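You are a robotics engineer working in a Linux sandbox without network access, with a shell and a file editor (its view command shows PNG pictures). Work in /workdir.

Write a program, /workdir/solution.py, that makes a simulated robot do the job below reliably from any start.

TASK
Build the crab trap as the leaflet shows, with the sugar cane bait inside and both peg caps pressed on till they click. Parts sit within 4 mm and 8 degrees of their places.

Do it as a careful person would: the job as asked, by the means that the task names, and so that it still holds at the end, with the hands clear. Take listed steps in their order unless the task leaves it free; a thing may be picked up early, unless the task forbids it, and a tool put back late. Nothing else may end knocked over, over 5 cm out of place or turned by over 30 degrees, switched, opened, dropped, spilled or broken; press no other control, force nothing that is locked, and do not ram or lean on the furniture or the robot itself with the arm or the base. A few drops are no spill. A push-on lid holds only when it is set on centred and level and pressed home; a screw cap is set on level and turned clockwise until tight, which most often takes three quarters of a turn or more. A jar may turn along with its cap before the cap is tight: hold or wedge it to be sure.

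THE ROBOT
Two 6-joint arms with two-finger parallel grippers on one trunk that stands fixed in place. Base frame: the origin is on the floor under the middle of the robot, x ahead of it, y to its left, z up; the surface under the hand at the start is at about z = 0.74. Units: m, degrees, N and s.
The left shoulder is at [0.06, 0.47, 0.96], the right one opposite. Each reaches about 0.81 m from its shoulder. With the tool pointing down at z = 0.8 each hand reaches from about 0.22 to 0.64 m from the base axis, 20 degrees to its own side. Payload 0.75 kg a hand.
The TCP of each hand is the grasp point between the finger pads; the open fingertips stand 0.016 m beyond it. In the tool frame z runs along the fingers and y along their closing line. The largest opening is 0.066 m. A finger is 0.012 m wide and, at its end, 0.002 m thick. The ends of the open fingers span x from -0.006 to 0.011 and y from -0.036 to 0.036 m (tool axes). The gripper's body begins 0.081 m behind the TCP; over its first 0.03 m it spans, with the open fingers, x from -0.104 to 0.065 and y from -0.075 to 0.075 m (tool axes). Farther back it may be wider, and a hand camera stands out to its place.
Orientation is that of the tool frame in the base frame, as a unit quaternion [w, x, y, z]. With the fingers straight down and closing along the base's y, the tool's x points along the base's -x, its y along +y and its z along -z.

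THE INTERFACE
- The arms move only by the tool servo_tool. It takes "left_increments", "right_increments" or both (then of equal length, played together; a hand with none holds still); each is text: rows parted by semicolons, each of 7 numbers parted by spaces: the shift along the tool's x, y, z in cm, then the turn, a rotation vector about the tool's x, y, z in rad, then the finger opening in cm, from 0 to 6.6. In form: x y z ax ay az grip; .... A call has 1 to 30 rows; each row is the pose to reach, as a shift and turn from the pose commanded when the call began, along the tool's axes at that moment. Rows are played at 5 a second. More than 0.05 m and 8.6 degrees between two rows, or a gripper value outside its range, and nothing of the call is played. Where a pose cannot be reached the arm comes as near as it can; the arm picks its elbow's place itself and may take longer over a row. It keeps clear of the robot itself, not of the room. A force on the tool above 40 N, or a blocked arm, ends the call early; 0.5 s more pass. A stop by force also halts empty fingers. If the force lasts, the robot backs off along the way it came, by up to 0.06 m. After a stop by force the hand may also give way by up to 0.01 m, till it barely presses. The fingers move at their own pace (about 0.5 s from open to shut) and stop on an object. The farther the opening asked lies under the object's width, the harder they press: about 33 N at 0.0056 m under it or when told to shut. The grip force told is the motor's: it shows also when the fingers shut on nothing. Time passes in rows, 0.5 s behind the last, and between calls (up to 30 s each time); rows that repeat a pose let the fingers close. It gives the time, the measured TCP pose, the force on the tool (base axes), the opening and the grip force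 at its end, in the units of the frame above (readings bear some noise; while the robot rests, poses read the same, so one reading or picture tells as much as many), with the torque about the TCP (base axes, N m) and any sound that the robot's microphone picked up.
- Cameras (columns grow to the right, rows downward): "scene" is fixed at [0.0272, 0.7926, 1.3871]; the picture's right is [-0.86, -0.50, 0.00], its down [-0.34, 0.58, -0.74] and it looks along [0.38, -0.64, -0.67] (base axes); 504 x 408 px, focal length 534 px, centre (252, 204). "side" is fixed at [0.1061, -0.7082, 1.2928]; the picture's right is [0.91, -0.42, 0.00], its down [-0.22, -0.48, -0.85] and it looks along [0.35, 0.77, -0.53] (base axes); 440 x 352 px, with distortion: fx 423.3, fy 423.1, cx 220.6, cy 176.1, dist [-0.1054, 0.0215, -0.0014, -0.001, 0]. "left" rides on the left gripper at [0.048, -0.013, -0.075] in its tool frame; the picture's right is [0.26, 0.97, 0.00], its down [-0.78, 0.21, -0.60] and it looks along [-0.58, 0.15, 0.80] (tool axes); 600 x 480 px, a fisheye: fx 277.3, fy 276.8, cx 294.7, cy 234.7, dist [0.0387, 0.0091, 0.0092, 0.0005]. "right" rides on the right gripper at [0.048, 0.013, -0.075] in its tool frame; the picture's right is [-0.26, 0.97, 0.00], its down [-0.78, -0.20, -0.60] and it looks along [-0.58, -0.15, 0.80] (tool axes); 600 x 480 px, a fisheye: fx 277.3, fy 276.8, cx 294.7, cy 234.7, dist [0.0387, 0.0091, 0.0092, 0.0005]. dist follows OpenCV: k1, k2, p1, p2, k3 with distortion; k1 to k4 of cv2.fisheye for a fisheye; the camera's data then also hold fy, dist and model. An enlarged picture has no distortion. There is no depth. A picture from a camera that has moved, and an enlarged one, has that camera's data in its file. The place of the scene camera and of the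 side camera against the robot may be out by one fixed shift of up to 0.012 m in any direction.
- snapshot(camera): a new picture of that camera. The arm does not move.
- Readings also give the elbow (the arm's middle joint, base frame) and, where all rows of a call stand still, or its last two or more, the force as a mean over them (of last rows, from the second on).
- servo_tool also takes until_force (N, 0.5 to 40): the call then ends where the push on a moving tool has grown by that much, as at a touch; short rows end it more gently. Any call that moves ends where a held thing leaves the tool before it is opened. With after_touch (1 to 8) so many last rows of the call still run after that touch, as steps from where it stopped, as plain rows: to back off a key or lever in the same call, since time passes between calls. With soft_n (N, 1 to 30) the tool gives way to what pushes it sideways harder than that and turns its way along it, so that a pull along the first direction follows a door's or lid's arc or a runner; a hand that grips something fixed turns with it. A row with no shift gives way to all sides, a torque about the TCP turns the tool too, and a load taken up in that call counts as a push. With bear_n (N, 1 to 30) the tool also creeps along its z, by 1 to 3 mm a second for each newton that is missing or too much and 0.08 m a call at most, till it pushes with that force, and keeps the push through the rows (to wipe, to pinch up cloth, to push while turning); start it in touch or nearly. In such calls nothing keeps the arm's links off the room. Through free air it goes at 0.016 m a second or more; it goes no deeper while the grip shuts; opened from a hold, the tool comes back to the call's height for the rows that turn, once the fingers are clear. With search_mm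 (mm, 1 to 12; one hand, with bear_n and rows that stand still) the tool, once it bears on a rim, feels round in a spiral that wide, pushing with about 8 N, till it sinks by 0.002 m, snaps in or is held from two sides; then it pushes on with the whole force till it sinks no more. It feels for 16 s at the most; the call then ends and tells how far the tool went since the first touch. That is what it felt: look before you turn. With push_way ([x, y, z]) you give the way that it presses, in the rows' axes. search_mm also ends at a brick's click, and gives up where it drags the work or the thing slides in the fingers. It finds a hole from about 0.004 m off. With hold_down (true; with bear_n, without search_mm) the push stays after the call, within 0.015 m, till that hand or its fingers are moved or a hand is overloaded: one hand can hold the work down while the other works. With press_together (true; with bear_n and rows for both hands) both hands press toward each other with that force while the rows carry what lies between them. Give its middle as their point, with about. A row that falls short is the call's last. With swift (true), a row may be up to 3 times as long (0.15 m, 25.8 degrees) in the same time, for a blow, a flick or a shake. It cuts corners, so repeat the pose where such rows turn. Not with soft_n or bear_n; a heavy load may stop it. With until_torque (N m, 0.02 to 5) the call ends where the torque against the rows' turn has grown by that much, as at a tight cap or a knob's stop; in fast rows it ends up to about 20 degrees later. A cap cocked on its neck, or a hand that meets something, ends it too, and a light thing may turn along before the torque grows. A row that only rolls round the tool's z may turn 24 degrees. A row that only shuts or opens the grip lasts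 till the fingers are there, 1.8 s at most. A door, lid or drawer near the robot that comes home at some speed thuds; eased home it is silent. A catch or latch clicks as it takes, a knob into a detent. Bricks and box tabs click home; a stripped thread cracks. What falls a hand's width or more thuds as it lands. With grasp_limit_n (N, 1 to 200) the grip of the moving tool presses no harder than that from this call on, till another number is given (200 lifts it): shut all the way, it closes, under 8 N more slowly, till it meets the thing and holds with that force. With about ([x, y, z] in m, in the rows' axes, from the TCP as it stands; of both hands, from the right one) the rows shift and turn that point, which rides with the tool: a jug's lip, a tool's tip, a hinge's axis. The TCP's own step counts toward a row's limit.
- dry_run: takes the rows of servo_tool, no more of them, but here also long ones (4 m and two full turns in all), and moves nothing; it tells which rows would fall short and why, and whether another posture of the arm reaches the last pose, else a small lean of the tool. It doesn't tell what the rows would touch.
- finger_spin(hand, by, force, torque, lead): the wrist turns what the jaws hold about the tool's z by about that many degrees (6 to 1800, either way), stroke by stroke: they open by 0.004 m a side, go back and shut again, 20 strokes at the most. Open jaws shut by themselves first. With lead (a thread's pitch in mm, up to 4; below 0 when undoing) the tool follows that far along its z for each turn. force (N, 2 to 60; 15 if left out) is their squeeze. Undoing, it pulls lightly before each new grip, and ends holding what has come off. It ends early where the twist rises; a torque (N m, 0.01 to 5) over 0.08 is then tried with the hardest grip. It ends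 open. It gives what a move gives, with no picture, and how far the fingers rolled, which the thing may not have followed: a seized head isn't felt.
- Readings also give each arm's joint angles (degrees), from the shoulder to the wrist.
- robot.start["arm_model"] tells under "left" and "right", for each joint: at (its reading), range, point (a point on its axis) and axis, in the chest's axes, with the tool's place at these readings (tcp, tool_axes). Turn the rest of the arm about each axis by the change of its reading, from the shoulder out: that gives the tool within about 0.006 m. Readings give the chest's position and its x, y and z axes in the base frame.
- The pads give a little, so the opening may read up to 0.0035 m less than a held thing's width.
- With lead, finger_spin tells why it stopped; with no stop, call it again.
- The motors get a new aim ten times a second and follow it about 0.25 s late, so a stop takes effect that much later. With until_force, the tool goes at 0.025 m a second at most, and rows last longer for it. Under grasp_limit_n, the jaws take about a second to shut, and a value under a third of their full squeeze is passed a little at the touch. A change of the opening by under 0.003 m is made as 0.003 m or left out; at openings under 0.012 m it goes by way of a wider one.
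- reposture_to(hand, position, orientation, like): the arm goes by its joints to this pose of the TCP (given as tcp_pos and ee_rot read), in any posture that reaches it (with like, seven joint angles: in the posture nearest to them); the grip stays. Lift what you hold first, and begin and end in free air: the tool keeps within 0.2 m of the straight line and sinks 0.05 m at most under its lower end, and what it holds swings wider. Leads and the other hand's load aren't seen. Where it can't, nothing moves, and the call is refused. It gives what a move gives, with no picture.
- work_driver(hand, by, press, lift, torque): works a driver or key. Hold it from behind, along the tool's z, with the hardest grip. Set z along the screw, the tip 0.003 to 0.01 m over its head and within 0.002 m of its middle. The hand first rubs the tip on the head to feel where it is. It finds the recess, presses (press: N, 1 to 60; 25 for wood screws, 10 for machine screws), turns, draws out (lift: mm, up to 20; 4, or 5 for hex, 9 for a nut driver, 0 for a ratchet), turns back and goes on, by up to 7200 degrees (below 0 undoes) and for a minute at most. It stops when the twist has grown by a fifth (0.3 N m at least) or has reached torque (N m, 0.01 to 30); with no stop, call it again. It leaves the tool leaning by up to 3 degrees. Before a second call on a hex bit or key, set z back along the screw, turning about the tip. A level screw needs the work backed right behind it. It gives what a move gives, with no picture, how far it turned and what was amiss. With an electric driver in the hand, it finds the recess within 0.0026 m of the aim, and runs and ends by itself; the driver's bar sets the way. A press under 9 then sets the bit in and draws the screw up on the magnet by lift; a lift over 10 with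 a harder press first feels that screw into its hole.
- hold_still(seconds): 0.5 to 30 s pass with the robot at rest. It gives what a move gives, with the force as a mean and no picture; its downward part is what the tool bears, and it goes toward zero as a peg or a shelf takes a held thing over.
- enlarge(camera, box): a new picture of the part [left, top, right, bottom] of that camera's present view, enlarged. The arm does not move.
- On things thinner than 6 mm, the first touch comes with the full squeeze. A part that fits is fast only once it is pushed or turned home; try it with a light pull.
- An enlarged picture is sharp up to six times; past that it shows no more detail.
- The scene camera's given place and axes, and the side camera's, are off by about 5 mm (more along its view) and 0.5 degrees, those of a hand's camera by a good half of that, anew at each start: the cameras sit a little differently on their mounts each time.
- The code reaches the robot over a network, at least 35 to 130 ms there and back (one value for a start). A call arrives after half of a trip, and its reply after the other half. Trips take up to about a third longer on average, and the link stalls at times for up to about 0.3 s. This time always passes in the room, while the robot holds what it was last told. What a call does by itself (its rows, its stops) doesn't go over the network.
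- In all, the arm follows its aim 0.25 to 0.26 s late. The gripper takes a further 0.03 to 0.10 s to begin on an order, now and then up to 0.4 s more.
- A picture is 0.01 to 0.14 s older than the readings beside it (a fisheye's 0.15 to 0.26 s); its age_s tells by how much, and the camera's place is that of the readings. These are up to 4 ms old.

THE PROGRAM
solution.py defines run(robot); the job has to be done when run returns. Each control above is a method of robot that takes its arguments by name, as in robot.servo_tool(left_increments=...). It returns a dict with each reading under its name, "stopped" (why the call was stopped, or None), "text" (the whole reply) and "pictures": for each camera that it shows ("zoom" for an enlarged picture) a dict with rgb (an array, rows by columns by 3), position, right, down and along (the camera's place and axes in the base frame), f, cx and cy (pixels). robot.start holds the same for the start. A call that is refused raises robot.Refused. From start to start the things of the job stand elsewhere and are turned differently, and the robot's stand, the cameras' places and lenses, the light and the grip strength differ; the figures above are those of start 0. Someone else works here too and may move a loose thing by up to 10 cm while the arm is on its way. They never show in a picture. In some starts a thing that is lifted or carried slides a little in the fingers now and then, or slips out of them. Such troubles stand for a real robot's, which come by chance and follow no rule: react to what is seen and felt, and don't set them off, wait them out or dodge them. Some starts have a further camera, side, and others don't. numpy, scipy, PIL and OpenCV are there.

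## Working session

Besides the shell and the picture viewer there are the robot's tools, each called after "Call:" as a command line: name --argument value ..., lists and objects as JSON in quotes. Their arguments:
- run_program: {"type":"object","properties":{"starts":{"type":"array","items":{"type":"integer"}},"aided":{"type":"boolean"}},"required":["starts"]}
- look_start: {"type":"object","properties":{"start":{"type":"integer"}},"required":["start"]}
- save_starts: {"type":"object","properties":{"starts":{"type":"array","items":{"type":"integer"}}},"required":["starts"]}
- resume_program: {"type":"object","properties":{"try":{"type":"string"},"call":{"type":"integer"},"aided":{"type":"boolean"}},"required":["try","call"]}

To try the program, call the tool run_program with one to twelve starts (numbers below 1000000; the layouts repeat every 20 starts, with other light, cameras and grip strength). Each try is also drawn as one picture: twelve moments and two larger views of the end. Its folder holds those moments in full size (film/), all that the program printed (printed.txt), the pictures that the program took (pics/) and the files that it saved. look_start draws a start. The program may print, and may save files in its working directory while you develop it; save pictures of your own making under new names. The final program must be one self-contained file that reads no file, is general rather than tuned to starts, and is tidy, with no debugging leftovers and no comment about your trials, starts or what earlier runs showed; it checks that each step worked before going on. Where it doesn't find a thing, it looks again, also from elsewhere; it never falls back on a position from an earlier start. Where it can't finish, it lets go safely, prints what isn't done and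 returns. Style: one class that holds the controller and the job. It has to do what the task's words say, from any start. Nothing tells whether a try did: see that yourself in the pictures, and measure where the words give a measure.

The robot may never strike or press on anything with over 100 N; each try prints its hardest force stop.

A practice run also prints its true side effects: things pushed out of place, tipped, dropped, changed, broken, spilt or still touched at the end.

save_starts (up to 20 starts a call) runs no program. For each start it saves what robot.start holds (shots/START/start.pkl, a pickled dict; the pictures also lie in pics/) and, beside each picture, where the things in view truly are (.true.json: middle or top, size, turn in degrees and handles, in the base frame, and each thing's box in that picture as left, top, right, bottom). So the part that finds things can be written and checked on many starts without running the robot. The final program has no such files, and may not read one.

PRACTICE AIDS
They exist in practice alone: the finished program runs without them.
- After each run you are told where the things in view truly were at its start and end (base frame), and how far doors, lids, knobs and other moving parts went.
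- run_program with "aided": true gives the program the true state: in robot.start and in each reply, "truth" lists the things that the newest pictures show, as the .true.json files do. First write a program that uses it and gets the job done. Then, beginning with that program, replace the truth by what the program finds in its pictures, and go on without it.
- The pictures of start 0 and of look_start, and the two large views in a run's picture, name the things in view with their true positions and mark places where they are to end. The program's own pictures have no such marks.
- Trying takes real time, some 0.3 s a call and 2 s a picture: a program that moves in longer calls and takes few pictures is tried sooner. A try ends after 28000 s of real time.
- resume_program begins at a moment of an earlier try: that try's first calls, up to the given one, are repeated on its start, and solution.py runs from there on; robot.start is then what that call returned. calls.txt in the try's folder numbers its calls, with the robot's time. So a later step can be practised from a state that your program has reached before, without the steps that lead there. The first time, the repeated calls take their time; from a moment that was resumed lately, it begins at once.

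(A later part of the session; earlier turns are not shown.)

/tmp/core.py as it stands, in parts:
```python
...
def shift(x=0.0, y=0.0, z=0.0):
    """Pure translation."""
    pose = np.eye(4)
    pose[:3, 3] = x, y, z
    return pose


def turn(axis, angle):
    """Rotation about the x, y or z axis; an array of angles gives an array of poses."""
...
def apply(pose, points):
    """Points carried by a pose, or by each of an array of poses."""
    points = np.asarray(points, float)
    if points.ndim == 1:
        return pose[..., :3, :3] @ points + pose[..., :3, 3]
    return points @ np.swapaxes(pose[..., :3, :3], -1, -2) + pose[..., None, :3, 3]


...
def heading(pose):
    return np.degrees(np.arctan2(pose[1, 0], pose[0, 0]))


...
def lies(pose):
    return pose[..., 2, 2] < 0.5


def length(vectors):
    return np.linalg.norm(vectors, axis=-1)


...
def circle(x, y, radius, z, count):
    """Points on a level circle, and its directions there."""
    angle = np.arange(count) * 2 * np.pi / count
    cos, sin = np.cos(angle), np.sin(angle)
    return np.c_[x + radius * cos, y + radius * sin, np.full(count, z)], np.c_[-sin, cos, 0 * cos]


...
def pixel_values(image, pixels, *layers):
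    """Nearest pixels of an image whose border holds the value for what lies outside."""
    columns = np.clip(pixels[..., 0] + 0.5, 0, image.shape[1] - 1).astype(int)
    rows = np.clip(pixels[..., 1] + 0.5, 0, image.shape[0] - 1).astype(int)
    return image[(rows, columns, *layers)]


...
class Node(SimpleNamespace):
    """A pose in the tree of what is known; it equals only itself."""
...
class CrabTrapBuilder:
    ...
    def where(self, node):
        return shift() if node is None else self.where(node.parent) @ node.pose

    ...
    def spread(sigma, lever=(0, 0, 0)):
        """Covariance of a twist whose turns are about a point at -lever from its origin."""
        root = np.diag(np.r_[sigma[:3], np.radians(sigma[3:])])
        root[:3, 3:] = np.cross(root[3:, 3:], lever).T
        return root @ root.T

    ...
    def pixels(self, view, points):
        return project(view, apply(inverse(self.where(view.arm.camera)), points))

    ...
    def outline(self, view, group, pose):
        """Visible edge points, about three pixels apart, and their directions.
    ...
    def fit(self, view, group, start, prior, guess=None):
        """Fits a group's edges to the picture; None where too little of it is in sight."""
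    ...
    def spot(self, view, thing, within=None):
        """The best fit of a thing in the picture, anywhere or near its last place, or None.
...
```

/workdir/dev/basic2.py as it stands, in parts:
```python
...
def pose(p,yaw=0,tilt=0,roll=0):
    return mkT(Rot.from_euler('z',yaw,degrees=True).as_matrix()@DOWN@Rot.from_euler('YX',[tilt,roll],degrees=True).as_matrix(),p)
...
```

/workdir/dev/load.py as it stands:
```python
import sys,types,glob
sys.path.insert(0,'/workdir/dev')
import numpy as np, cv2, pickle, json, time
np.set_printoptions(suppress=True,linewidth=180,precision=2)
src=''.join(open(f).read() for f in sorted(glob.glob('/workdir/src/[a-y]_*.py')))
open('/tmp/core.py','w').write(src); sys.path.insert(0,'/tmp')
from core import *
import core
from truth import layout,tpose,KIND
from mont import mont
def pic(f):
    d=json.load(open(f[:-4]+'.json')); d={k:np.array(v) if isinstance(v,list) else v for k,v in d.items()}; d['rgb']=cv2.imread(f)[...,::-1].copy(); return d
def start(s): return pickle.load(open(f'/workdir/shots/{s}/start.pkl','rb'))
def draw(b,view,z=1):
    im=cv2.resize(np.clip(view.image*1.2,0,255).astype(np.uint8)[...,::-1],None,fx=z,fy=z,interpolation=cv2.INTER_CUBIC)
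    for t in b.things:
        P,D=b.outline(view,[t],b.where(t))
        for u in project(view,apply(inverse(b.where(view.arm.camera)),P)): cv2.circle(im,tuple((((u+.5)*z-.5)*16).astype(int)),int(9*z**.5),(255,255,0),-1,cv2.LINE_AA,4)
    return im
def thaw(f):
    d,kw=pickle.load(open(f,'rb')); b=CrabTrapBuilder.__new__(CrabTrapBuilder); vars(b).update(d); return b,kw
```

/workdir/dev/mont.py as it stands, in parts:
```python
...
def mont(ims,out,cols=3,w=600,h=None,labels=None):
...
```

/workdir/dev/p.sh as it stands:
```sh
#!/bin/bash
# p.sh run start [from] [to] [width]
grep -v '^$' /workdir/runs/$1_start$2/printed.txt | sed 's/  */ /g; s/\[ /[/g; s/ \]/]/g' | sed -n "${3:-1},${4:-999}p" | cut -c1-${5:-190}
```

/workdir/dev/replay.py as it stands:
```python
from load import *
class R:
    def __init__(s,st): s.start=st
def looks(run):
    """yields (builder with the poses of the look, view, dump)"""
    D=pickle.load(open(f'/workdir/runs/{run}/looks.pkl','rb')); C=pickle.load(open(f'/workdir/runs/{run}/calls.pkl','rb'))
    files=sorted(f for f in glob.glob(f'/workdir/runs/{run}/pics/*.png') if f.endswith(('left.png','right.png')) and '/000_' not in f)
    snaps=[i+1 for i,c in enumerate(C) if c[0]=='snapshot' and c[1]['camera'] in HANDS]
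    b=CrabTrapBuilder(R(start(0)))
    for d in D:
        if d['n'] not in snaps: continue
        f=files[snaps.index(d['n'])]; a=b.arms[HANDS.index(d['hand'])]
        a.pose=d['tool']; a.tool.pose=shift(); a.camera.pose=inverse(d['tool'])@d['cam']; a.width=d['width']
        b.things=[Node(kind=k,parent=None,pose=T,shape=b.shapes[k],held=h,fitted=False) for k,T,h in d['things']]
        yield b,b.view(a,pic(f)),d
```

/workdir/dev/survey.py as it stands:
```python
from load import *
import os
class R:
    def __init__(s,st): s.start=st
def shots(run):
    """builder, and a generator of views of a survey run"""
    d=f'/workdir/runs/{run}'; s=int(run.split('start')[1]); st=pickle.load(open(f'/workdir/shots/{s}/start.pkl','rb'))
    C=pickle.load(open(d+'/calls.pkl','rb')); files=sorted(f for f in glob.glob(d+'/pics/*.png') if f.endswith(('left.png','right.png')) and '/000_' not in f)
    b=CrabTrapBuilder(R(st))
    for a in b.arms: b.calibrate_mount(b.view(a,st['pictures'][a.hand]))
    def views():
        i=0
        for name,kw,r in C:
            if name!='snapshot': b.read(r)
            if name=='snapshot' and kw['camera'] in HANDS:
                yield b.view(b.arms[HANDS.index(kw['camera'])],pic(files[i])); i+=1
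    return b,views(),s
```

Call:
run_program --starts '[1,8,3,13]' --aided true

```text
start 1: the program ran to its end; ended at 100 s after 40 calls; force stops 0; side effects: none; picture: runs/021_start1/film.png
truly, at the start (base frame, m): trap frame middle [0.362, 0.044, 0.806], turned 122.0 degrees; sugar cane bait middle [0.284, 0.323, 0.752], turned 96.0 degrees; side board middle [0.388, -0.235, 0.785], turned -90.0 degrees; side board middle [0.45, -0.235, 0.785], turned -90.0 degrees; wire grille middle [0.512, -0.177, 0.785], turned 0.0 degrees; trap roof middle [0.49, 0.323, 0.753], turned -90.0 degrees; drop door middle [0.512, -0.293, 0.818], turned 0.0 degrees; lever rest middle [0.353, 0.368, 0.779], turned -178.0 degrees; trap lever middle [0.393, 0.318, 0.764], turned -92.0 degrees; trigger stick middle [0.33, 0.277, 0.807], turned -90.0 degrees; peg cap middle [0.39, 0.483, 0.75], turned 46.0 degrees; peg cap middle [0.271, 0.211, 0.75], turned 172.0 degrees; crab trap leaflet middle [0.669, 0.257, 0.873], turned -90.0 degrees
truly, at the end (base frame, m): trap frame middle [0.362, 0.044, 0.806], turned 122.0 degrees; sugar cane bait middle [0.284, 0.323, 0.752], turned 96.0 degrees; side board middle [0.388, -0.235, 0.785], turned -90.0 degrees; side board middle [0.45, -0.235, 0.785], turned -90.0 degrees; wire grille middle [0.512, -0.177, 0.785], turned 0.0 degrees; trap roof middle [0.49, 0.323, 0.753], turned -90.0 degrees; drop door middle [0.512, -0.293, 0.818], turned 0.0 degrees; lever rest middle [0.353, 0.368, 0.779], turned -178.0 degrees; trap lever middle [0.393, 0.318, 0.764], turned -92.0 degrees; trigger stick middle [0.33, 0.277, 0.807], turned -90.0 degrees; peg cap middle [0.39, 0.483, 0.75], turned 46.0 degrees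; peg cap middle [0.271, 0.211, 0.75], turned 172.0 degrees; brass thumb nut middle [0.347, 0.55, 0.757], turned -90.0 degrees; brass thumb nut middle [0.4, 0.55, 0.757], turned -90.0 degrees; brass thumb nut middle [0.453, 0.55, 0.757], turned -90.0 degrees; mainsail middle [0.566, -0.627, 0.851], turned 90.0 degrees

start 8: the program ran to its end; ended at 131 s after 49 calls; force stops 0; side effects: none; picture: runs/021_start8/film.png
truly, at the start (base frame, m): trap frame middle [0.51, 0.146, 0.806], turned -84.0 degrees; sugar cane bait middle [0.377, 0.147, 0.76], turned -23.0 degrees; side board middle [0.438, -0.135, 0.785], turned -90.0 degrees; side board middle [0.5, -0.135, 0.785], turned -90.0 degrees; wire grille middle [0.562, -0.077, 0.785], turned 0.0 degrees; trap roof middle [0.54, 0.423, 0.753], turned -90.0 degrees; drop door middle [0.562, -0.193, 0.818], turned 0.0 degrees; lever rest middle [0.317, 0.285, 0.771], turned -149.0 degrees; trap lever middle [0.436, 0.419, 0.764], turned -90.0 degrees; trigger stick middle [0.38, 0.377, 0.807], turned -90.0 degrees; peg cap middle [0.328, 0.392, 0.75], turned -52.0 degrees; peg cap middle [0.434, 0.56, 0.75], turned 8.0 degrees; crab trap leaflet middle [0.719, 0.357, 0.873], turned -90.0 degrees
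truly, at the end (base frame, m): trap frame middle [0.51, 0.146, 0.806], turned -84.0 degrees; sugar cane bait middle [0.377, 0.147, 0.76], turned -23.0 degrees; side board middle [0.438, -0.135, 0.785], turned -90.0 degrees; side board middle [0.5, -0.135, 0.785], turned -90.0 degrees; wire grille middle [0.562, -0.077, 0.785], turned 0.0 degrees; trap roof middle [0.54, 0.423, 0.753], turned -90.0 degrees; drop door middle [0.562, -0.193, 0.818], turned 0.0 degrees; lever rest middle [0.317, 0.285, 0.771], turned -149.0 degrees; trap lever middle [0.436, 0.419, 0.764], turned -90.0 degrees; trigger stick middle [0.38, 0.377, 0.807], turned -90.0 degrees; peg cap middle [0.328, 0.392, 0.75], turned -52.0 degrees; peg cap middle [0.434, 0.56, 0.75], turned 8.0 degrees; brass thumb nut middle [0.397, 0.65, 0.757], turned -90.0 degrees; brass thumb nut middle [0.45, 0.65, 0.757], turned -90.0 degrees; brass thumb nut middle [0.503, 0.65, 0.757], turned -90.0 degrees; cover batten middle [0.472, 0.722, 0.763], turned 0.0 degrees

start 3: the program ran to its end; ended at 66 s after 26 calls; force stops 0; side effects: none; picture: runs/021_start3/film.png
truly, at the start (base frame, m): trap frame middle [0.377, 0.099, 0.806], turned -81.0 degrees; sugar cane bait middle [0.275, 0.531, 0.76], turned 87.0 degrees; side board middle [0.338, -0.185, 0.785], turned -90.0 degrees; side board middle [0.4, -0.185, 0.785], turned -90.0 degrees; wire grille middle [0.462, -0.127, 0.785], turned 0.0 degrees; trap roof middle [0.44, 0.373, 0.753], turned -90.0 degrees; drop door middle [0.462, -0.243, 0.818], turned 0.0 degrees; lever rest middle [0.309, 0.278, 0.779], turned 69.0 degrees; trap lever middle [0.22, 0.514, 0.746], turned 86.0 degrees; trigger stick middle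 [0.28, 0.327, 0.807], turned -90.0 degrees; peg cap middle [0.422, 0.54, 0.75], turned -176.0 degrees; peg cap middle [0.233, 0.173, 0.75], turned 64.0 degrees; hummingbird feeder leaflet middle [0.621, -0.117, 0.873], turned 90.0 degrees; mainsail middle [0.516, -0.577, 0.851], turned 90.0 degrees
truly, at the end (base frame, m): trap frame middle [0.377, 0.099, 0.806], turned -81.0 degrees; sugar cane bait middle [0.275, 0.531, 0.76], turned 87.0 degrees; side board middle [0.338, -0.185, 0.785], turned -90.0 degrees; side board middle [0.4, -0.185, 0.785], turned -90.0 degrees; wire grille middle [0.462, -0.127, 0.785], turned 0.0 degrees; trap roof middle [0.44, 0.373, 0.753], turned -90.0 degrees; drop door middle [0.462, -0.243, 0.818], turned 0.0 degrees; lever rest middle [0.309, 0.278, 0.779], turned 69.0 degrees; trap lever middle [0.22, 0.514, 0.746], turned 86.0 degrees; trigger stick middle [0.28, 0.327, 0.807], turned -90.0 degrees; peg cap middle [0.422, 0.54, 0.75], turned -176.0 degrees; peg cap middle [0.233, 0.173, 0.75], turned 64.0 degrees; brass thumb nut middle [0.297, 0.6, 0.757], turned -90.0 degrees; brass thumb nut middle [0.35, 0.6, 0.757], turned -90.0 degrees; brass thumb nut middle [0.403, 0.6, 0.757], turned -90.0 degrees; cover batten middle [0.372, 0.672, 0.763], turned 0.0 degrees

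start 13: the program ran to its end; ended at 156 s after 70 calls; force stops 0; side effects: none; picture: runs/021_start13/film.png
truly, at the start (base frame, m): trap frame middle [0.382, 0.04, 0.806], turned 58.0 degrees; sugar cane bait middle [0.214, 0.408, 0.76], turned 57.0 degrees; side board middle [0.338, -0.235, 0.785], turned -90.0 degrees; side board middle [0.4, -0.235, 0.785], turned -90.0 degrees; wire grille middle [0.462, -0.177, 0.785], turned 0.0 degrees; trap roof middle [0.44, 0.323, 0.753], turned -90.0 degrees; drop door middle [0.462, -0.293, 0.818], turned 0.0 degrees; lever rest middle [0.207, 0.24, 0.771], turned 146.0 degrees; trap lever middle [0.336, 0.319, 0.764], turned -90.0 degrees; trigger stick middle [0.28, 0.277, 0.807], turned -90.0 degrees; peg cap middle [0.229, 0.126, 0.75], turned 161.0 degrees; peg cap middle [0.224, 0.172, 0.75], turned 98.0 degrees; hummingbird feeder leaflet middle [0.621, -0.167, 0.873], turned 90.0 degrees; crab trap leaflet middle [0.619, 0.257, 0.873], turned -90.0 degrees
truly, at the end (base frame, m): trap frame middle [0.382, 0.04, 0.806], turned 58.0 degrees; sugar cane bait middle [0.214, 0.408, 0.76], turned 57.0 degrees; side board middle [0.338, -0.235, 0.785], turned -90.0 degrees; side board middle [0.4, -0.235, 0.785], turned -90.0 degrees; wire grille middle [0.462, -0.177, 0.785], turned 0.0 degrees; trap roof middle [0.44, 0.323, 0.753], turned -90.0 degrees; drop door middle [0.462, -0.293, 0.818], turned 0.0 degrees; lever rest middle [0.207, 0.24, 0.771], turned 146.0 degrees; trap lever middle [0.336, 0.319, 0.764], turned -90.0 degrees; trigger stick middle [0.28, 0.277, 0.807], turned -90.0 degrees; peg cap middle [0.229, 0.126, 0.75], turned 161.0 degrees; peg cap middle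 [0.224, 0.172, 0.75], turned 98.0 degrees; mainsail middle [0.517, -0.627, 0.851], turned 90.0 degrees; foresail middle [0.644, -0.605, 0.837], turned 90.0 degrees
```

```bash
cd /workdir; for s in 1 8 3 13; do echo == $s; dev/p.sh 021 $s 1 200 150 | grep -v 'LOOK\|REVIEW' | awk '{k=$0; sub(/^\[[0-9]*\]/,"",k); if(k!=p)print; p=k}' | head -16; done; dev/p.sh 021 13 1 200 600 | grep -o '^\[[0-9]*\]\|<bait[^>]*>' | tr '\n' ' ' | sed 's/\[[0-9]*\] \(\[\)/\1/g' | cut -c1-900
```

```text
== 1
[5] SURVEY missing ['rack', 'board', 'board', 'door', 'grille', 'cap']
[7] SURVEY missing ['door', 'grille']
[10] SURVEY missing ['door']
[26] SURVEY missing []
[26] FOUND all near truth
[29] LYING bait [-1 -0.02 0] [287.5 325.2 752] [0.33 -0.09 -0.94]
[31] LYING bait [-1 -0.02 0] [287.6 325.2 752] [0.42 0 -0.91]
[33] LYING bait [-1 -0.02 0] [287.4 325.3 752] [0.44 0.37 -0.82]
[36] LYING bait [1 0.06 0] [287.5 325.1 752] [0.19 -0.53 -0.82]
[38] LYING bait [1 0.04 0] [287.4 325.3 752] [-0.43 -0.25 -0.87]
[40] LYING bait [0 0 1] [279.5 324.9 760] [0.5 0 -0.87]
CPU 27
== 8
[5] SURVEY missing ['rack', 'board', 'board', 'door', 'grille', 'cap']
[7] SURVEY missing ['door', 'grille', 'cap']
[10] SURVEY missing ['door', 'cap']
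[26] SURVEY missing ['cap']
[49] SURVEY missing []
[49] FOUND frame [-9 2 0] 0 tilt 0/0 | roof [-10 0 0] 0 tilt 0/0 | stick [-9 2 -1] 0 tilt 0/0 | board [-9 4 0] -0 tilt 0/0 | board [-9 4 -1] -0 tilt 0
CPU 49
== 3
[5] SURVEY missing ['rack', 'board', 'board', 'door', 'grille', 'cap']
[7] SURVEY missing ['door']
[26] SURVEY missing []
[26] FOUND all near truth
CPU 21
== 13
[5] SURVEY missing ['rack', 'board', 'board', 'door', 'grille', 'rest', 'bait', 'cap', 'cap']
[7] SURVEY missing ['door', 'grille', 'rest', 'bait']
[10] SURVEY missing ['rest', 'bait']
[13] SURVEY missing ['rest', 'bait', 'cap', 'cap']
[17] SURVEY missing ['bait', 'cap']
[19] SURVEY missing ['bait']
[21] SURVEY missing ['rest', 'bait', 'cap', 'cap']
[24] SURVEY missing ['rest', 'bait']
[35] SURVEY missing ['rest', 'bait', 'cap', 'cap']
[39] SURVEY missing ['rest', 'bait']
Traceback (most recent call last):
 File "solution.py", line 2156, in run
 try: main(b)
 ~~~~^^^
 File "solution.py", line 2162, in main
 b.survey(); b.freeze('surveyed')
[5] <bait 0.85/17 0.85/17> [7] [7] <bait 0.74/21 0.73/21> [10] [10] [13] [15] [15] [17] [19] [19] <bait 0.80/23 0.67/24L> [21] [21] [24] [24] <bait 0.64/21L 0.60/22L> [27] [27] [29] [32] [32] [35] [37] [37] [39] [41] [41] [44] [47] [47] [49] [51] [51] [54] <bait 0.59/21L> [58] [58] [60] [60] [62] [62] [65] [68] [68] <bait 0.55/20L> [70] [70] 
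```

```bash
cd /workdir; dev/p.sh 021 13 1 300 150 | tail -18; python3 - <<'E'
import sys; sys.path.insert(0,'dev')
from replay import *
ims=[]
for b,v,d in looks('021_start1'):
    if d['n']>=29:
        u=b.pixels(v,np.array([287.,325,752])); im=np.clip(v.image*1.2,0,255).astype(np.uint8)[...,::-1]
        ims.append(cv2.resize(cv2.getRectSubPix(im,(140,140),tuple(map(float,u))),None,fx=2.8,fy=2.8,interpolation=cv2.INTER_CUBIC))
for b,v,d in looks('021_start8'):
    u=b.pixels(v,np.array([436.,560,750])); im=np.clip(v.image*1.2,0,255).astype(np.uint8)[...,::-1]
    if pixel_values(v.clear,u) and length(b.where(v.arm.camera)[:3,3]-(436,560,750))<400: ims.append(cv2.resize(cv2.getRectSubPix(im,(70,70),tuple(map(float,u))),None,fx=5.6,fy=5.6,interpolation=cv2.INTER_CUBIC)); print(d['n'],end=' ')
mont(ims[:12],'/tmp/m.png',4,390)
E
dev/p.sh 021 8 1 200 600 | grep -o '^\[[0-9]*\]\|<cap[^>]*>' | tr '\n' ' ' | cut -c1-1000
```

```text
[65] SURVEY missing ['rest', 'bait']
[68] LOOK l frame 218 0.70/0.8/1 <frame 0.82/218 0.82/218> <cap 1.02/16 1.01/16> <cap 0.94/15 0.94/15> 
[68] LOOK l <rest 0.69/39 0.65/38> <bait 0.55/20L> 
[68] SURVEY missing ['rest', 'bait']
[70] LOOK l frame 221 0.69/0.7/1 cap 15 0.62/0.9/0 (w 15 0.53/0) <frame 0.79/222 0.76/230> <cap 1.01/16 1.01/16> <cap 0.87/15 0.87/15> 
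[70] LOOK l <rest 0.64/27 0.63/27> 
[70] SURVEY missing ['rest', 'bait']
Traceback (most recent call last):
 File "solution.py", line 2156, in run
 try: main(b)
 ~~~~^^^
 File "solution.py", line 2162, in main
 b.survey(); b.freeze('surveyed')
 ~~~~~~~~^^
 File "solution.py", line 1157, in survey
 raise Trouble("not found: " + ", ".join(self.missing()))
<run_path>.Trouble: not found: rest, bait
CPU 58
13 13 19 19 21 21 41 41 47 47 49 49 [5] [5] <cap 1.09/17 1.09/17> <cap 0.79/14 0.78/13> [5] [7] <cap 1.07/16 1.07/16> [7] [7] [10] [10] [10] [13] <cap 1.04/18 1.04/18> [13] <cap 0.71/11 0.58/15L> [13] [15] <cap 1.07/18 1.06/18> [15] [15] [17] [17] <cap 1.07/17 1.07/17> [17] [17] [19] [19] <cap 0.86/21 0.85/21> [19] [21] [21] <cap 0.60/26L> [21] [23] [23] [23] [26] [26] [26] [29] [29] <cap 1.08/18 1.08/18> [29] [29] [31] [31] <cap 1.10/22 1.10/22> [31] <cap 0.70/16L 0.70/14L> [31] [33] [33] <cap 1.09/18 1.09/18> [33] <cap 0.71/16> [33] [35] <cap 1.07/16 1.07/16> [35] [35] [38] [38] [38] [41] <cap 1.06/18 1.06/18> [41] <cap 0.66/15L 0.58/15L> [41] [43] <cap 1.05/18 1.05/18> [43] [43] [45] [45] [45] [45] <cap 1.07/17 1.06/17> [45] [45] [47] [47] <cap 0.79/21 0.79/21> [47] [49] [49] [49] <cap 0.88/31 0.88/31> [49] [49] 
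```

View /tmp/m.png

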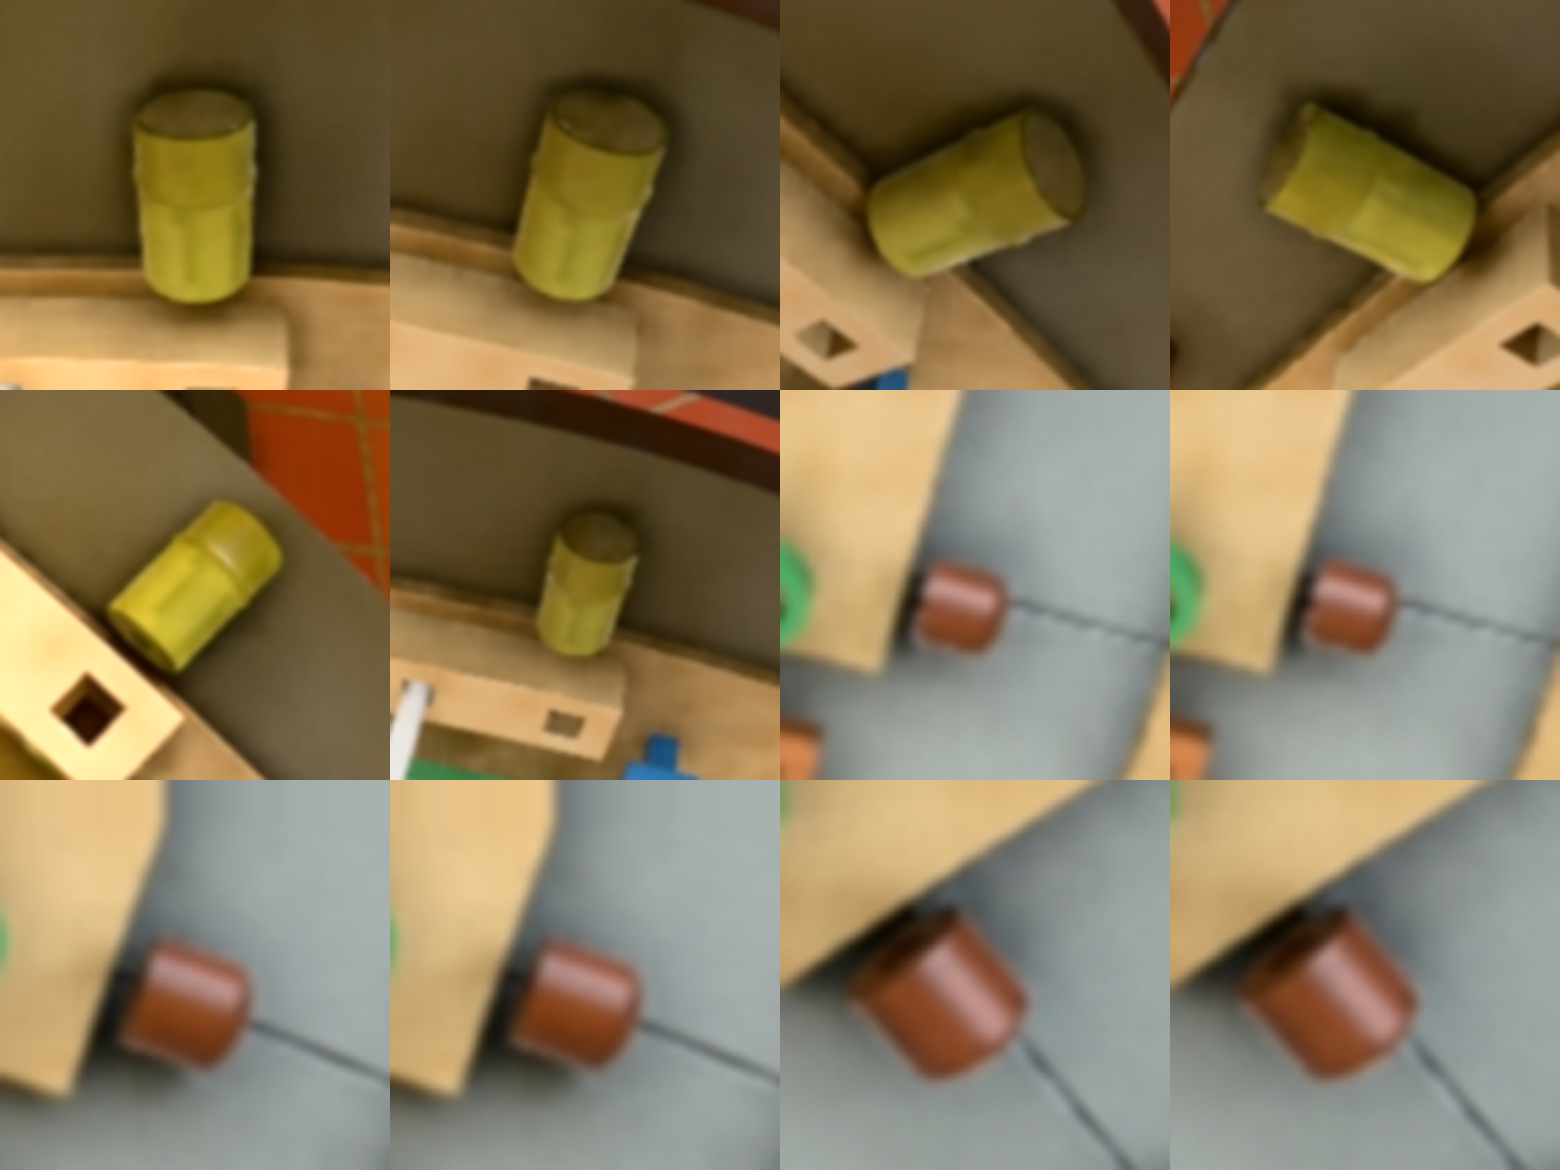

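```bash
cd /workdir; python3 - <<'E'
import sys; sys.path.insert(0,'dev')
from replay import *
ims=[];L=[];last=0
for b,v,d in looks('021_start13'):
    if d['n']==last: continue
    last=d['n']
    for P in ((214.,408,760),(207.,240,771)):
        u=b.pixels(v,np.array(P)); im=np.clip(v.image*1.2,0,255).astype(np.uint8)[...,::-1]
        if pixel_values(v.clear,u) and d['n']<45: ims.append(cv2.resize(cv2.getRectSubPix(im,(110,110),tuple(map(float,u))),None,fx=2.3,fy=2.3,interpolation=cv2.INTER_CUBIC)); L.append('%d d%.0f v%.0f'%(d['n'],length(d['cam'][:3,3]-P),u[1]))
mont(ims[:24],'/tmp/m.png',6,250,labels=L)
E
```

```text
(no output)
```

View /tmp/m.png

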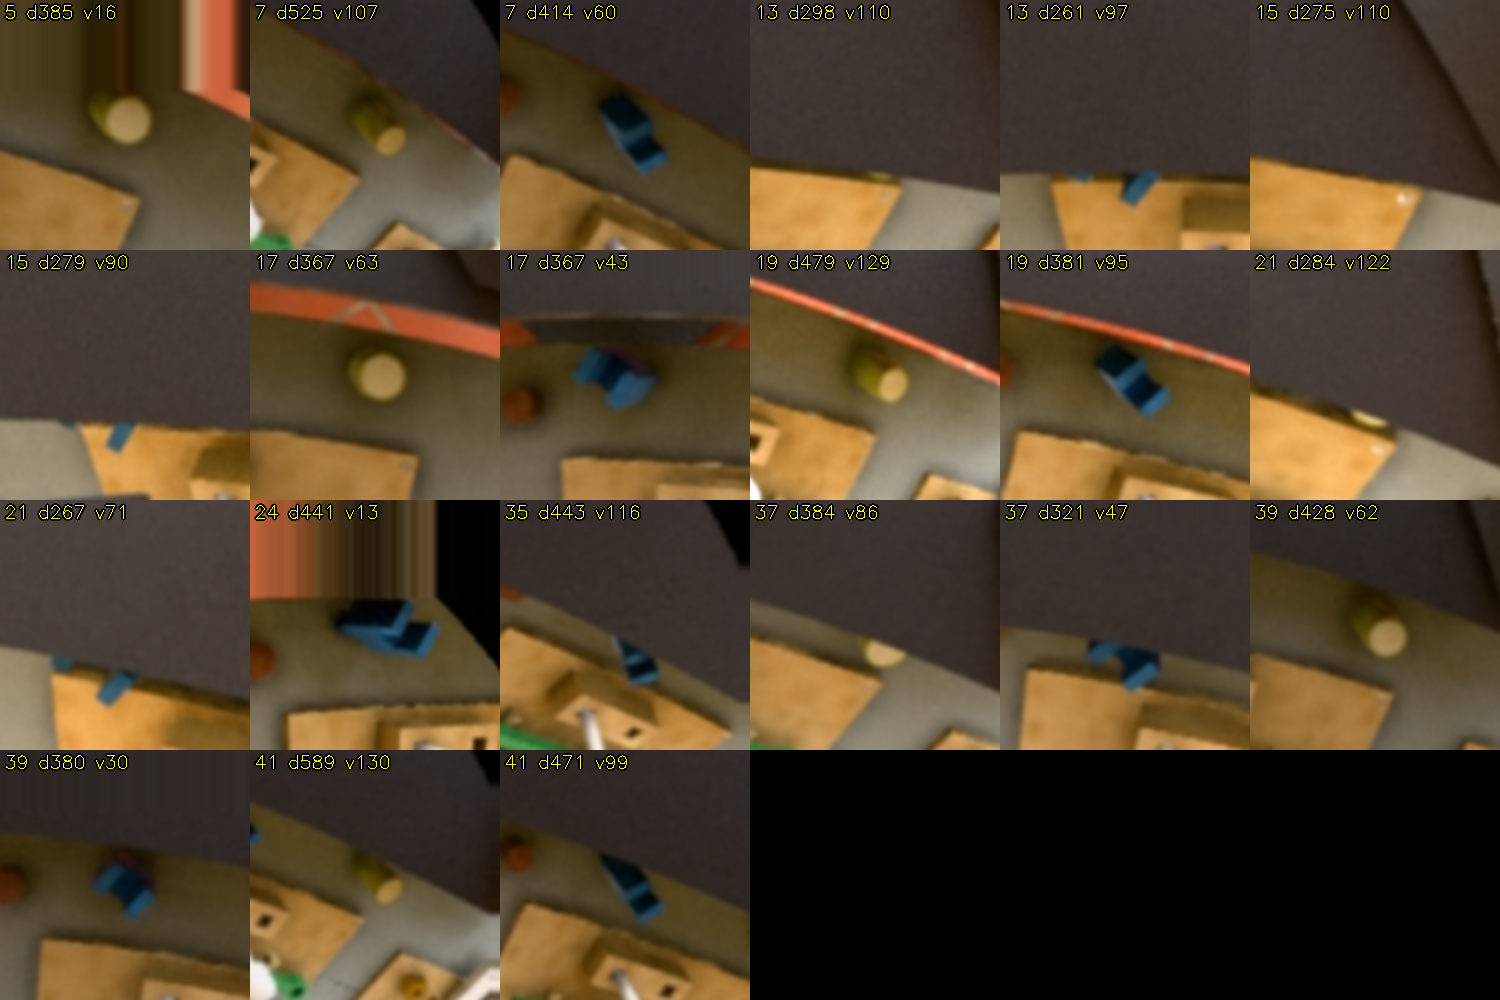

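```bash
cd /workdir; cat dev/t_find.py dev/t_find.sh; cat > /tmp/d4.py <<'E'
import sys; sys.path.insert(0,'/workdir/dev')
from replay import *
def hsv(v,P): 
    u=b.pixels(v,np.array(P,float)); return cv2.cvtColor(np.float32(pixel_values(v.image,u)/255)[None,None],cv2.COLOR_RGB2HSV)[0,0].round(2)
for run,kind,ns in (('021_start13','bait',(17,19,39)),('021_start8','cap',(19,47,49)),('021_start1','bait',(36,40))):
  last=0
  for b,v,d in looks(run):
    if d['n'] in ns and d['n']!=last:
        last=d['n']; P={'3':(214,408),'8':(440,560),'1':(287,325)}[run[-1]]
        b.things=[t for t in b.things if length(t.pose[:2,3]-P)>30]
        b.note=lambda tag,v,t,fits: print(run,d['n'],[('%.2f e%.2f n%d %s'%(f.merit,f.edges,f.count,'L%.0f'%heading(f.place) if lies(f.place) else 'U'),apply(f.place,t.shape.middle).round().tolist()) for f in fits[:5]])
        t=Node(kind=kind,shape=b.shapes[kind],pose=shift(*P,740),parent=None); b.spot(v,t,30)
        print('    ',hsv(v,(*P,740+(40 if run[-1]=='3' else 20))),hsv(v,(*P,748)),hsv(v,(P[0],P[1]+30,740)))
E
python3 /tmp/d4.py
```

```text
from survey import *
ORDER=[4,3,1,0,6,5,2]
def truth_err(k0,P,shape,L,d):
    c=apply(P,shape.middle); best=None
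    for k,T,u in L:
        if k!=k0: continue
        tc=np.array(u['centre'])*1000 if u else apply(T,shape.middle); e=c-tc-d
        per={'rest':180}.get(k,180 if k in PLATES else 360)
        yaw=0 if k in ROUND else (heading(P)-heading(T)+per/2)%per-per/2
        lying=(u is not None and u['tilt']>45); 
        if best is None or length(e)<best[0]: best=(length(e),e,yaw,lying!=(P[2,2]<.7))
    return best
ALL=[]
for s in map(int,sys.argv[1:]):
    b,views,_=shots('018_start%d'%s); L=layout(s); V=[]
    for v in views: V.append((v,dict(b.reply)))
    log=[]; t0=time.time(); out=[]
    def note(tag,*a):
        if tag=='spot':
            for f in a[2]: e=truth_err(a[1].kind,f.place,a[1].shape,L,0); ALL.append((a[1].kind,e[0]<30,abs(e[2])<20 and not e[3],f.merit,f.edges,f.colour,f.count,s,n,f is a[2][0]))
            if a[2]: log.append((a[1].kind,a[2][0].merit))
        if tag=='review' and length(a[1][:3])>8: out.append('REV %s %s'%(a[0],a[1].round(1)))
    b.note=note
    for n,i in enumerate(ORDER):
        v,r=V[i]; b.read(r); known=list(b.things); seen=b.study(v,known); log.clear()
        for t,ok in zip(known,seen):
            if ok is False: out.append('!%s%d'%(t.kind,n))
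            if ok is not None and t.kind not in STANDS+PLATES: b.review(v,t)
        b.discover(v)
        for t in b.things:
            if t not in known: out.append('%s%d'%(t.kind[:4],n))
        if not b.missing() and n>=3: break
    print(s,'%.0fs'%(time.time()-t0),n+1,'views;',' '.join(out),'MISSING',b.missing())
    if b.things:
        t=b.things[0]; d=truth_err(t.kind,t.pose,t.shape,L,0)[1]*(1,1,0); print('    shift',d,[(t.kind,e[1].round(),round(e[2]),bool(e[3])) for t in b.things for e in [truth_err(t.kind,t.pose,t.shape,L,d)] if e[0]>8 or abs(e[2])>6 or e[3]])
pickle.dump(ALL,open('/tmp/all_%s.pkl'%sys.argv[1],'wb'))
(python3 dev/t_find.py 40 41 42 43 44 > /tmp/a.txt 2>&1 &  python3 dev/t_find.py 45 46 47 48 49 > /tmp/b.txt 2>&1; wait); cat /tmp/a.txt /tmp/b.txt
python3 - <<'F'
import pickle,numpy as np
A=pickle.load(open('/tmp/all_40.pkl','rb'))+pickle.load(open('/tmp/all_45.pkl','rb'))
for k in sorted({a[0] for a in A}):
    t=[a[3] for a in A if a[0]==k and a[1] and a[2] and a[9]]; w=sorted([(round(a[3],2),a[7],a[8]) for a in A if a[0]==k and a[1] and not a[2] and a[9]])[-3:]; f=sorted([(round(a[3],2),a[7],a[8]) for a in A if a[0]==k and not a[1]])[-3:]
    print(k,len(t),np.percentile(t,(0,20,50)).round(2) if t else '','turned',[tuple(map(float,x)) for x in w],'false',[tuple(map(float,x)) for x in f])
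F
021_start13 17 [('0.80 e0.76 n22 U', [213.0, 408.0, 760.0]), ('0.80 e0.76 n22 U', [213.0, 408.0, 760.0]), ('0.80 e0.76 n22 U', [213.0, 408.0, 760.0])]
     [38.04  0.55  0.53] [38.65  0.55  0.52] [43.18  0.59  0.23]
021_start13 19 [('0.83 e0.68 n23 U', [212.0, 406.0, 760.0]), ('0.83 e0.68 n23 U', [212.0, 406.0, 760.0]), ('0.83 e0.68 n23 U', [213.0, 407.0, 760.0]), ('0.71 e0.68 n24 L-103', [213.0, 412.0, 752.0]), ('0.62 e0.60 n23 L77', [212.0, 408.0, 752.0])]
     [37.67  0.56  0.67] [50.89  0.96  0.29] [39.34  0.57  0.65]
021_start13 39 [('0.68 e0.59 n23 U', [213.0, 408.0, 760.0]), ('0.67 e0.58 n23 U', [213.0, 408.0, 760.0]), ('0.67 e0.58 n23 U', [213.0, 408.0, 760.0]), ('0.55 e0.57 n27 L-119', [213.0, 407.0, 752.0])]
     [37.75  0.5   0.53] [48.91  0.95  0.22] [43.23  0.75  0.27]
021_start8 19 [('0.90 e0.69 n21 U', [442.0, 562.0, 750.0]), ('0.85 e0.64 n21 U', [442.0, 560.0, 750.0]), ('0.85 e0.64 n21 U', [442.0, 560.0, 750.0]), ('0.77 e0.75 n26 L179', [441.0, 562.0, 750.0]), ('0.73 e0.66 n23 L77', [443.0, 562.0, 750.0])]
     [18.    0.57  0.49] [13.68  0.39  0.53] [169.96   0.05   0.44]
021_start8 47 [('0.82 e0.62 n21 U', [443.0, 558.0, 750.0]), ('0.81 e0.61 n21 U', [443.0, 558.0, 750.0]), ('0.81 e0.61 n21 U', [443.0, 558.0, 750.0]), ('0.74 e0.72 n25 L-179', [442.0, 562.0, 750.0]), ('0.74 e0.66 n23 L75', [444.0, 561.0, 750.0])]
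     [15.64  0.48  0.5 ] [14.88  0.44  0.51] [161.51   0.05   0.49]
021_start8 49 [('0.91 e0.68 n30 U', [443.0, 560.0, 750.0]), ('0.91 e0.68 n31 U', [443.0, 560.0, 750.0]), ('0.90 e0.67 n31 U', [442.0, 560.0, 750.0]), ('0.87 e0.74 n33 L-87', [441.0, 559.0, 750.0]), ('0.82 e0.68 n32 L80', [440.0, 560.0, 750.0])]
     [22.05  0.8   0.43] [11.32  0.33  0.6 ] [170.88   0.05   0.52]
021_start1 36 [('0.91 e0.74 n66 L-177', [286.0, 327.0, 752.0]), ('0.91 e0.75 n68 L3', [287.0, 326.0, 752.0]), ('0.91 e0.74 n66 L-177', [287.0, 326.0, 752.0]), ('0.78 e0.62 n71 L3', [291.0, 328.0, 752.0]), ('0.73 e0.55 n64 L-166', [295.0, 315.0, 752.0])]
     [51.67  0.7   0.54] [50.83  0.85  0.36] [41.07  0.53  0.25]
021_start1 40 [('0.90 e0.71 n45 U', [282.0, 325.0, 760.0]), ('0.90 e0.71 n45 U', [282.0, 325.0, 760.0]), ('0.90 e0.71 n45 U', [282.0, 325.0, 760.0]), ('0.86 e0.74 n49 L-178', [289.0, 325.0, 752.0]), ('0.85 e0.73 n46 L-176', [289.0, 325.0, 752.0])]
     [48.76  0.76  0.44] [47.2   0.78  0.44] [40.45  0.58  0.24]
```

```bash
cd /workdir; cat > /tmp/d5.py <<'E'
import sys; sys.path.insert(0,'/workdir/dev')
from replay import *
ims=[];L=[]
def crop(b,v,t,z,h,lab):
    u=b.pixels(v,apply(t.pose,t.shape.middle)); im=np.clip(v.image*1.3,0,255).astype(np.uint8)[...,::-1]
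    c=cv2.resize(cv2.getRectSubPix(im,(h,h),tuple(map(float,u))),None,fx=z,fy=z,interpolation=cv2.INTER_CUBIC)
    for p in b.pixels(v,b.outline(v,[t],t.pose)[0]): cv2.circle(c,tuple((((p-u+(h-1)/2+.5)*z-.5)*16).astype(int)),24,(255,255,0),-1,cv2.LINE_AA,4)
    ims.append(c); L.append(lab)
for b,v,d in looks('020_start0'):
    if 205<d['n']<266:
        for t in b.things:
            if t.kind=='cap':
                dist=length(t.pose[:3,3]-d['cam'][:3,3])
                if dist<190 and len(b.outline(v,[t],t.pose)[0])>20 and len(ims)<7 and (not t.held or d['n']<218): crop(b,v,t,4,100,'%d d%.0f'%(d['n'],dist))
for b,v,d in looks('021_start8'):
    if d['n']==49:
        b.things=[t for t in b.things if length(t.pose[:2,3]-(440,560))>30]
        t=Node(kind='cap',shape=b.shapes['cap'],parent=None,pose=shift(440,560,740)@turn('z',98)@b.shapes['cap'].lying)
        f=b.fit(v,[t],t.pose,b.spread((3,3,1,1,1,6))); t.pose=f.pose; crop(b,v,t,8,50,'%.2f'%f.edges); break
mont(ims,'/tmp/m.png',4,400,labels=L)
E
python3 /tmp/d5.py
```

```text
(no output)
```

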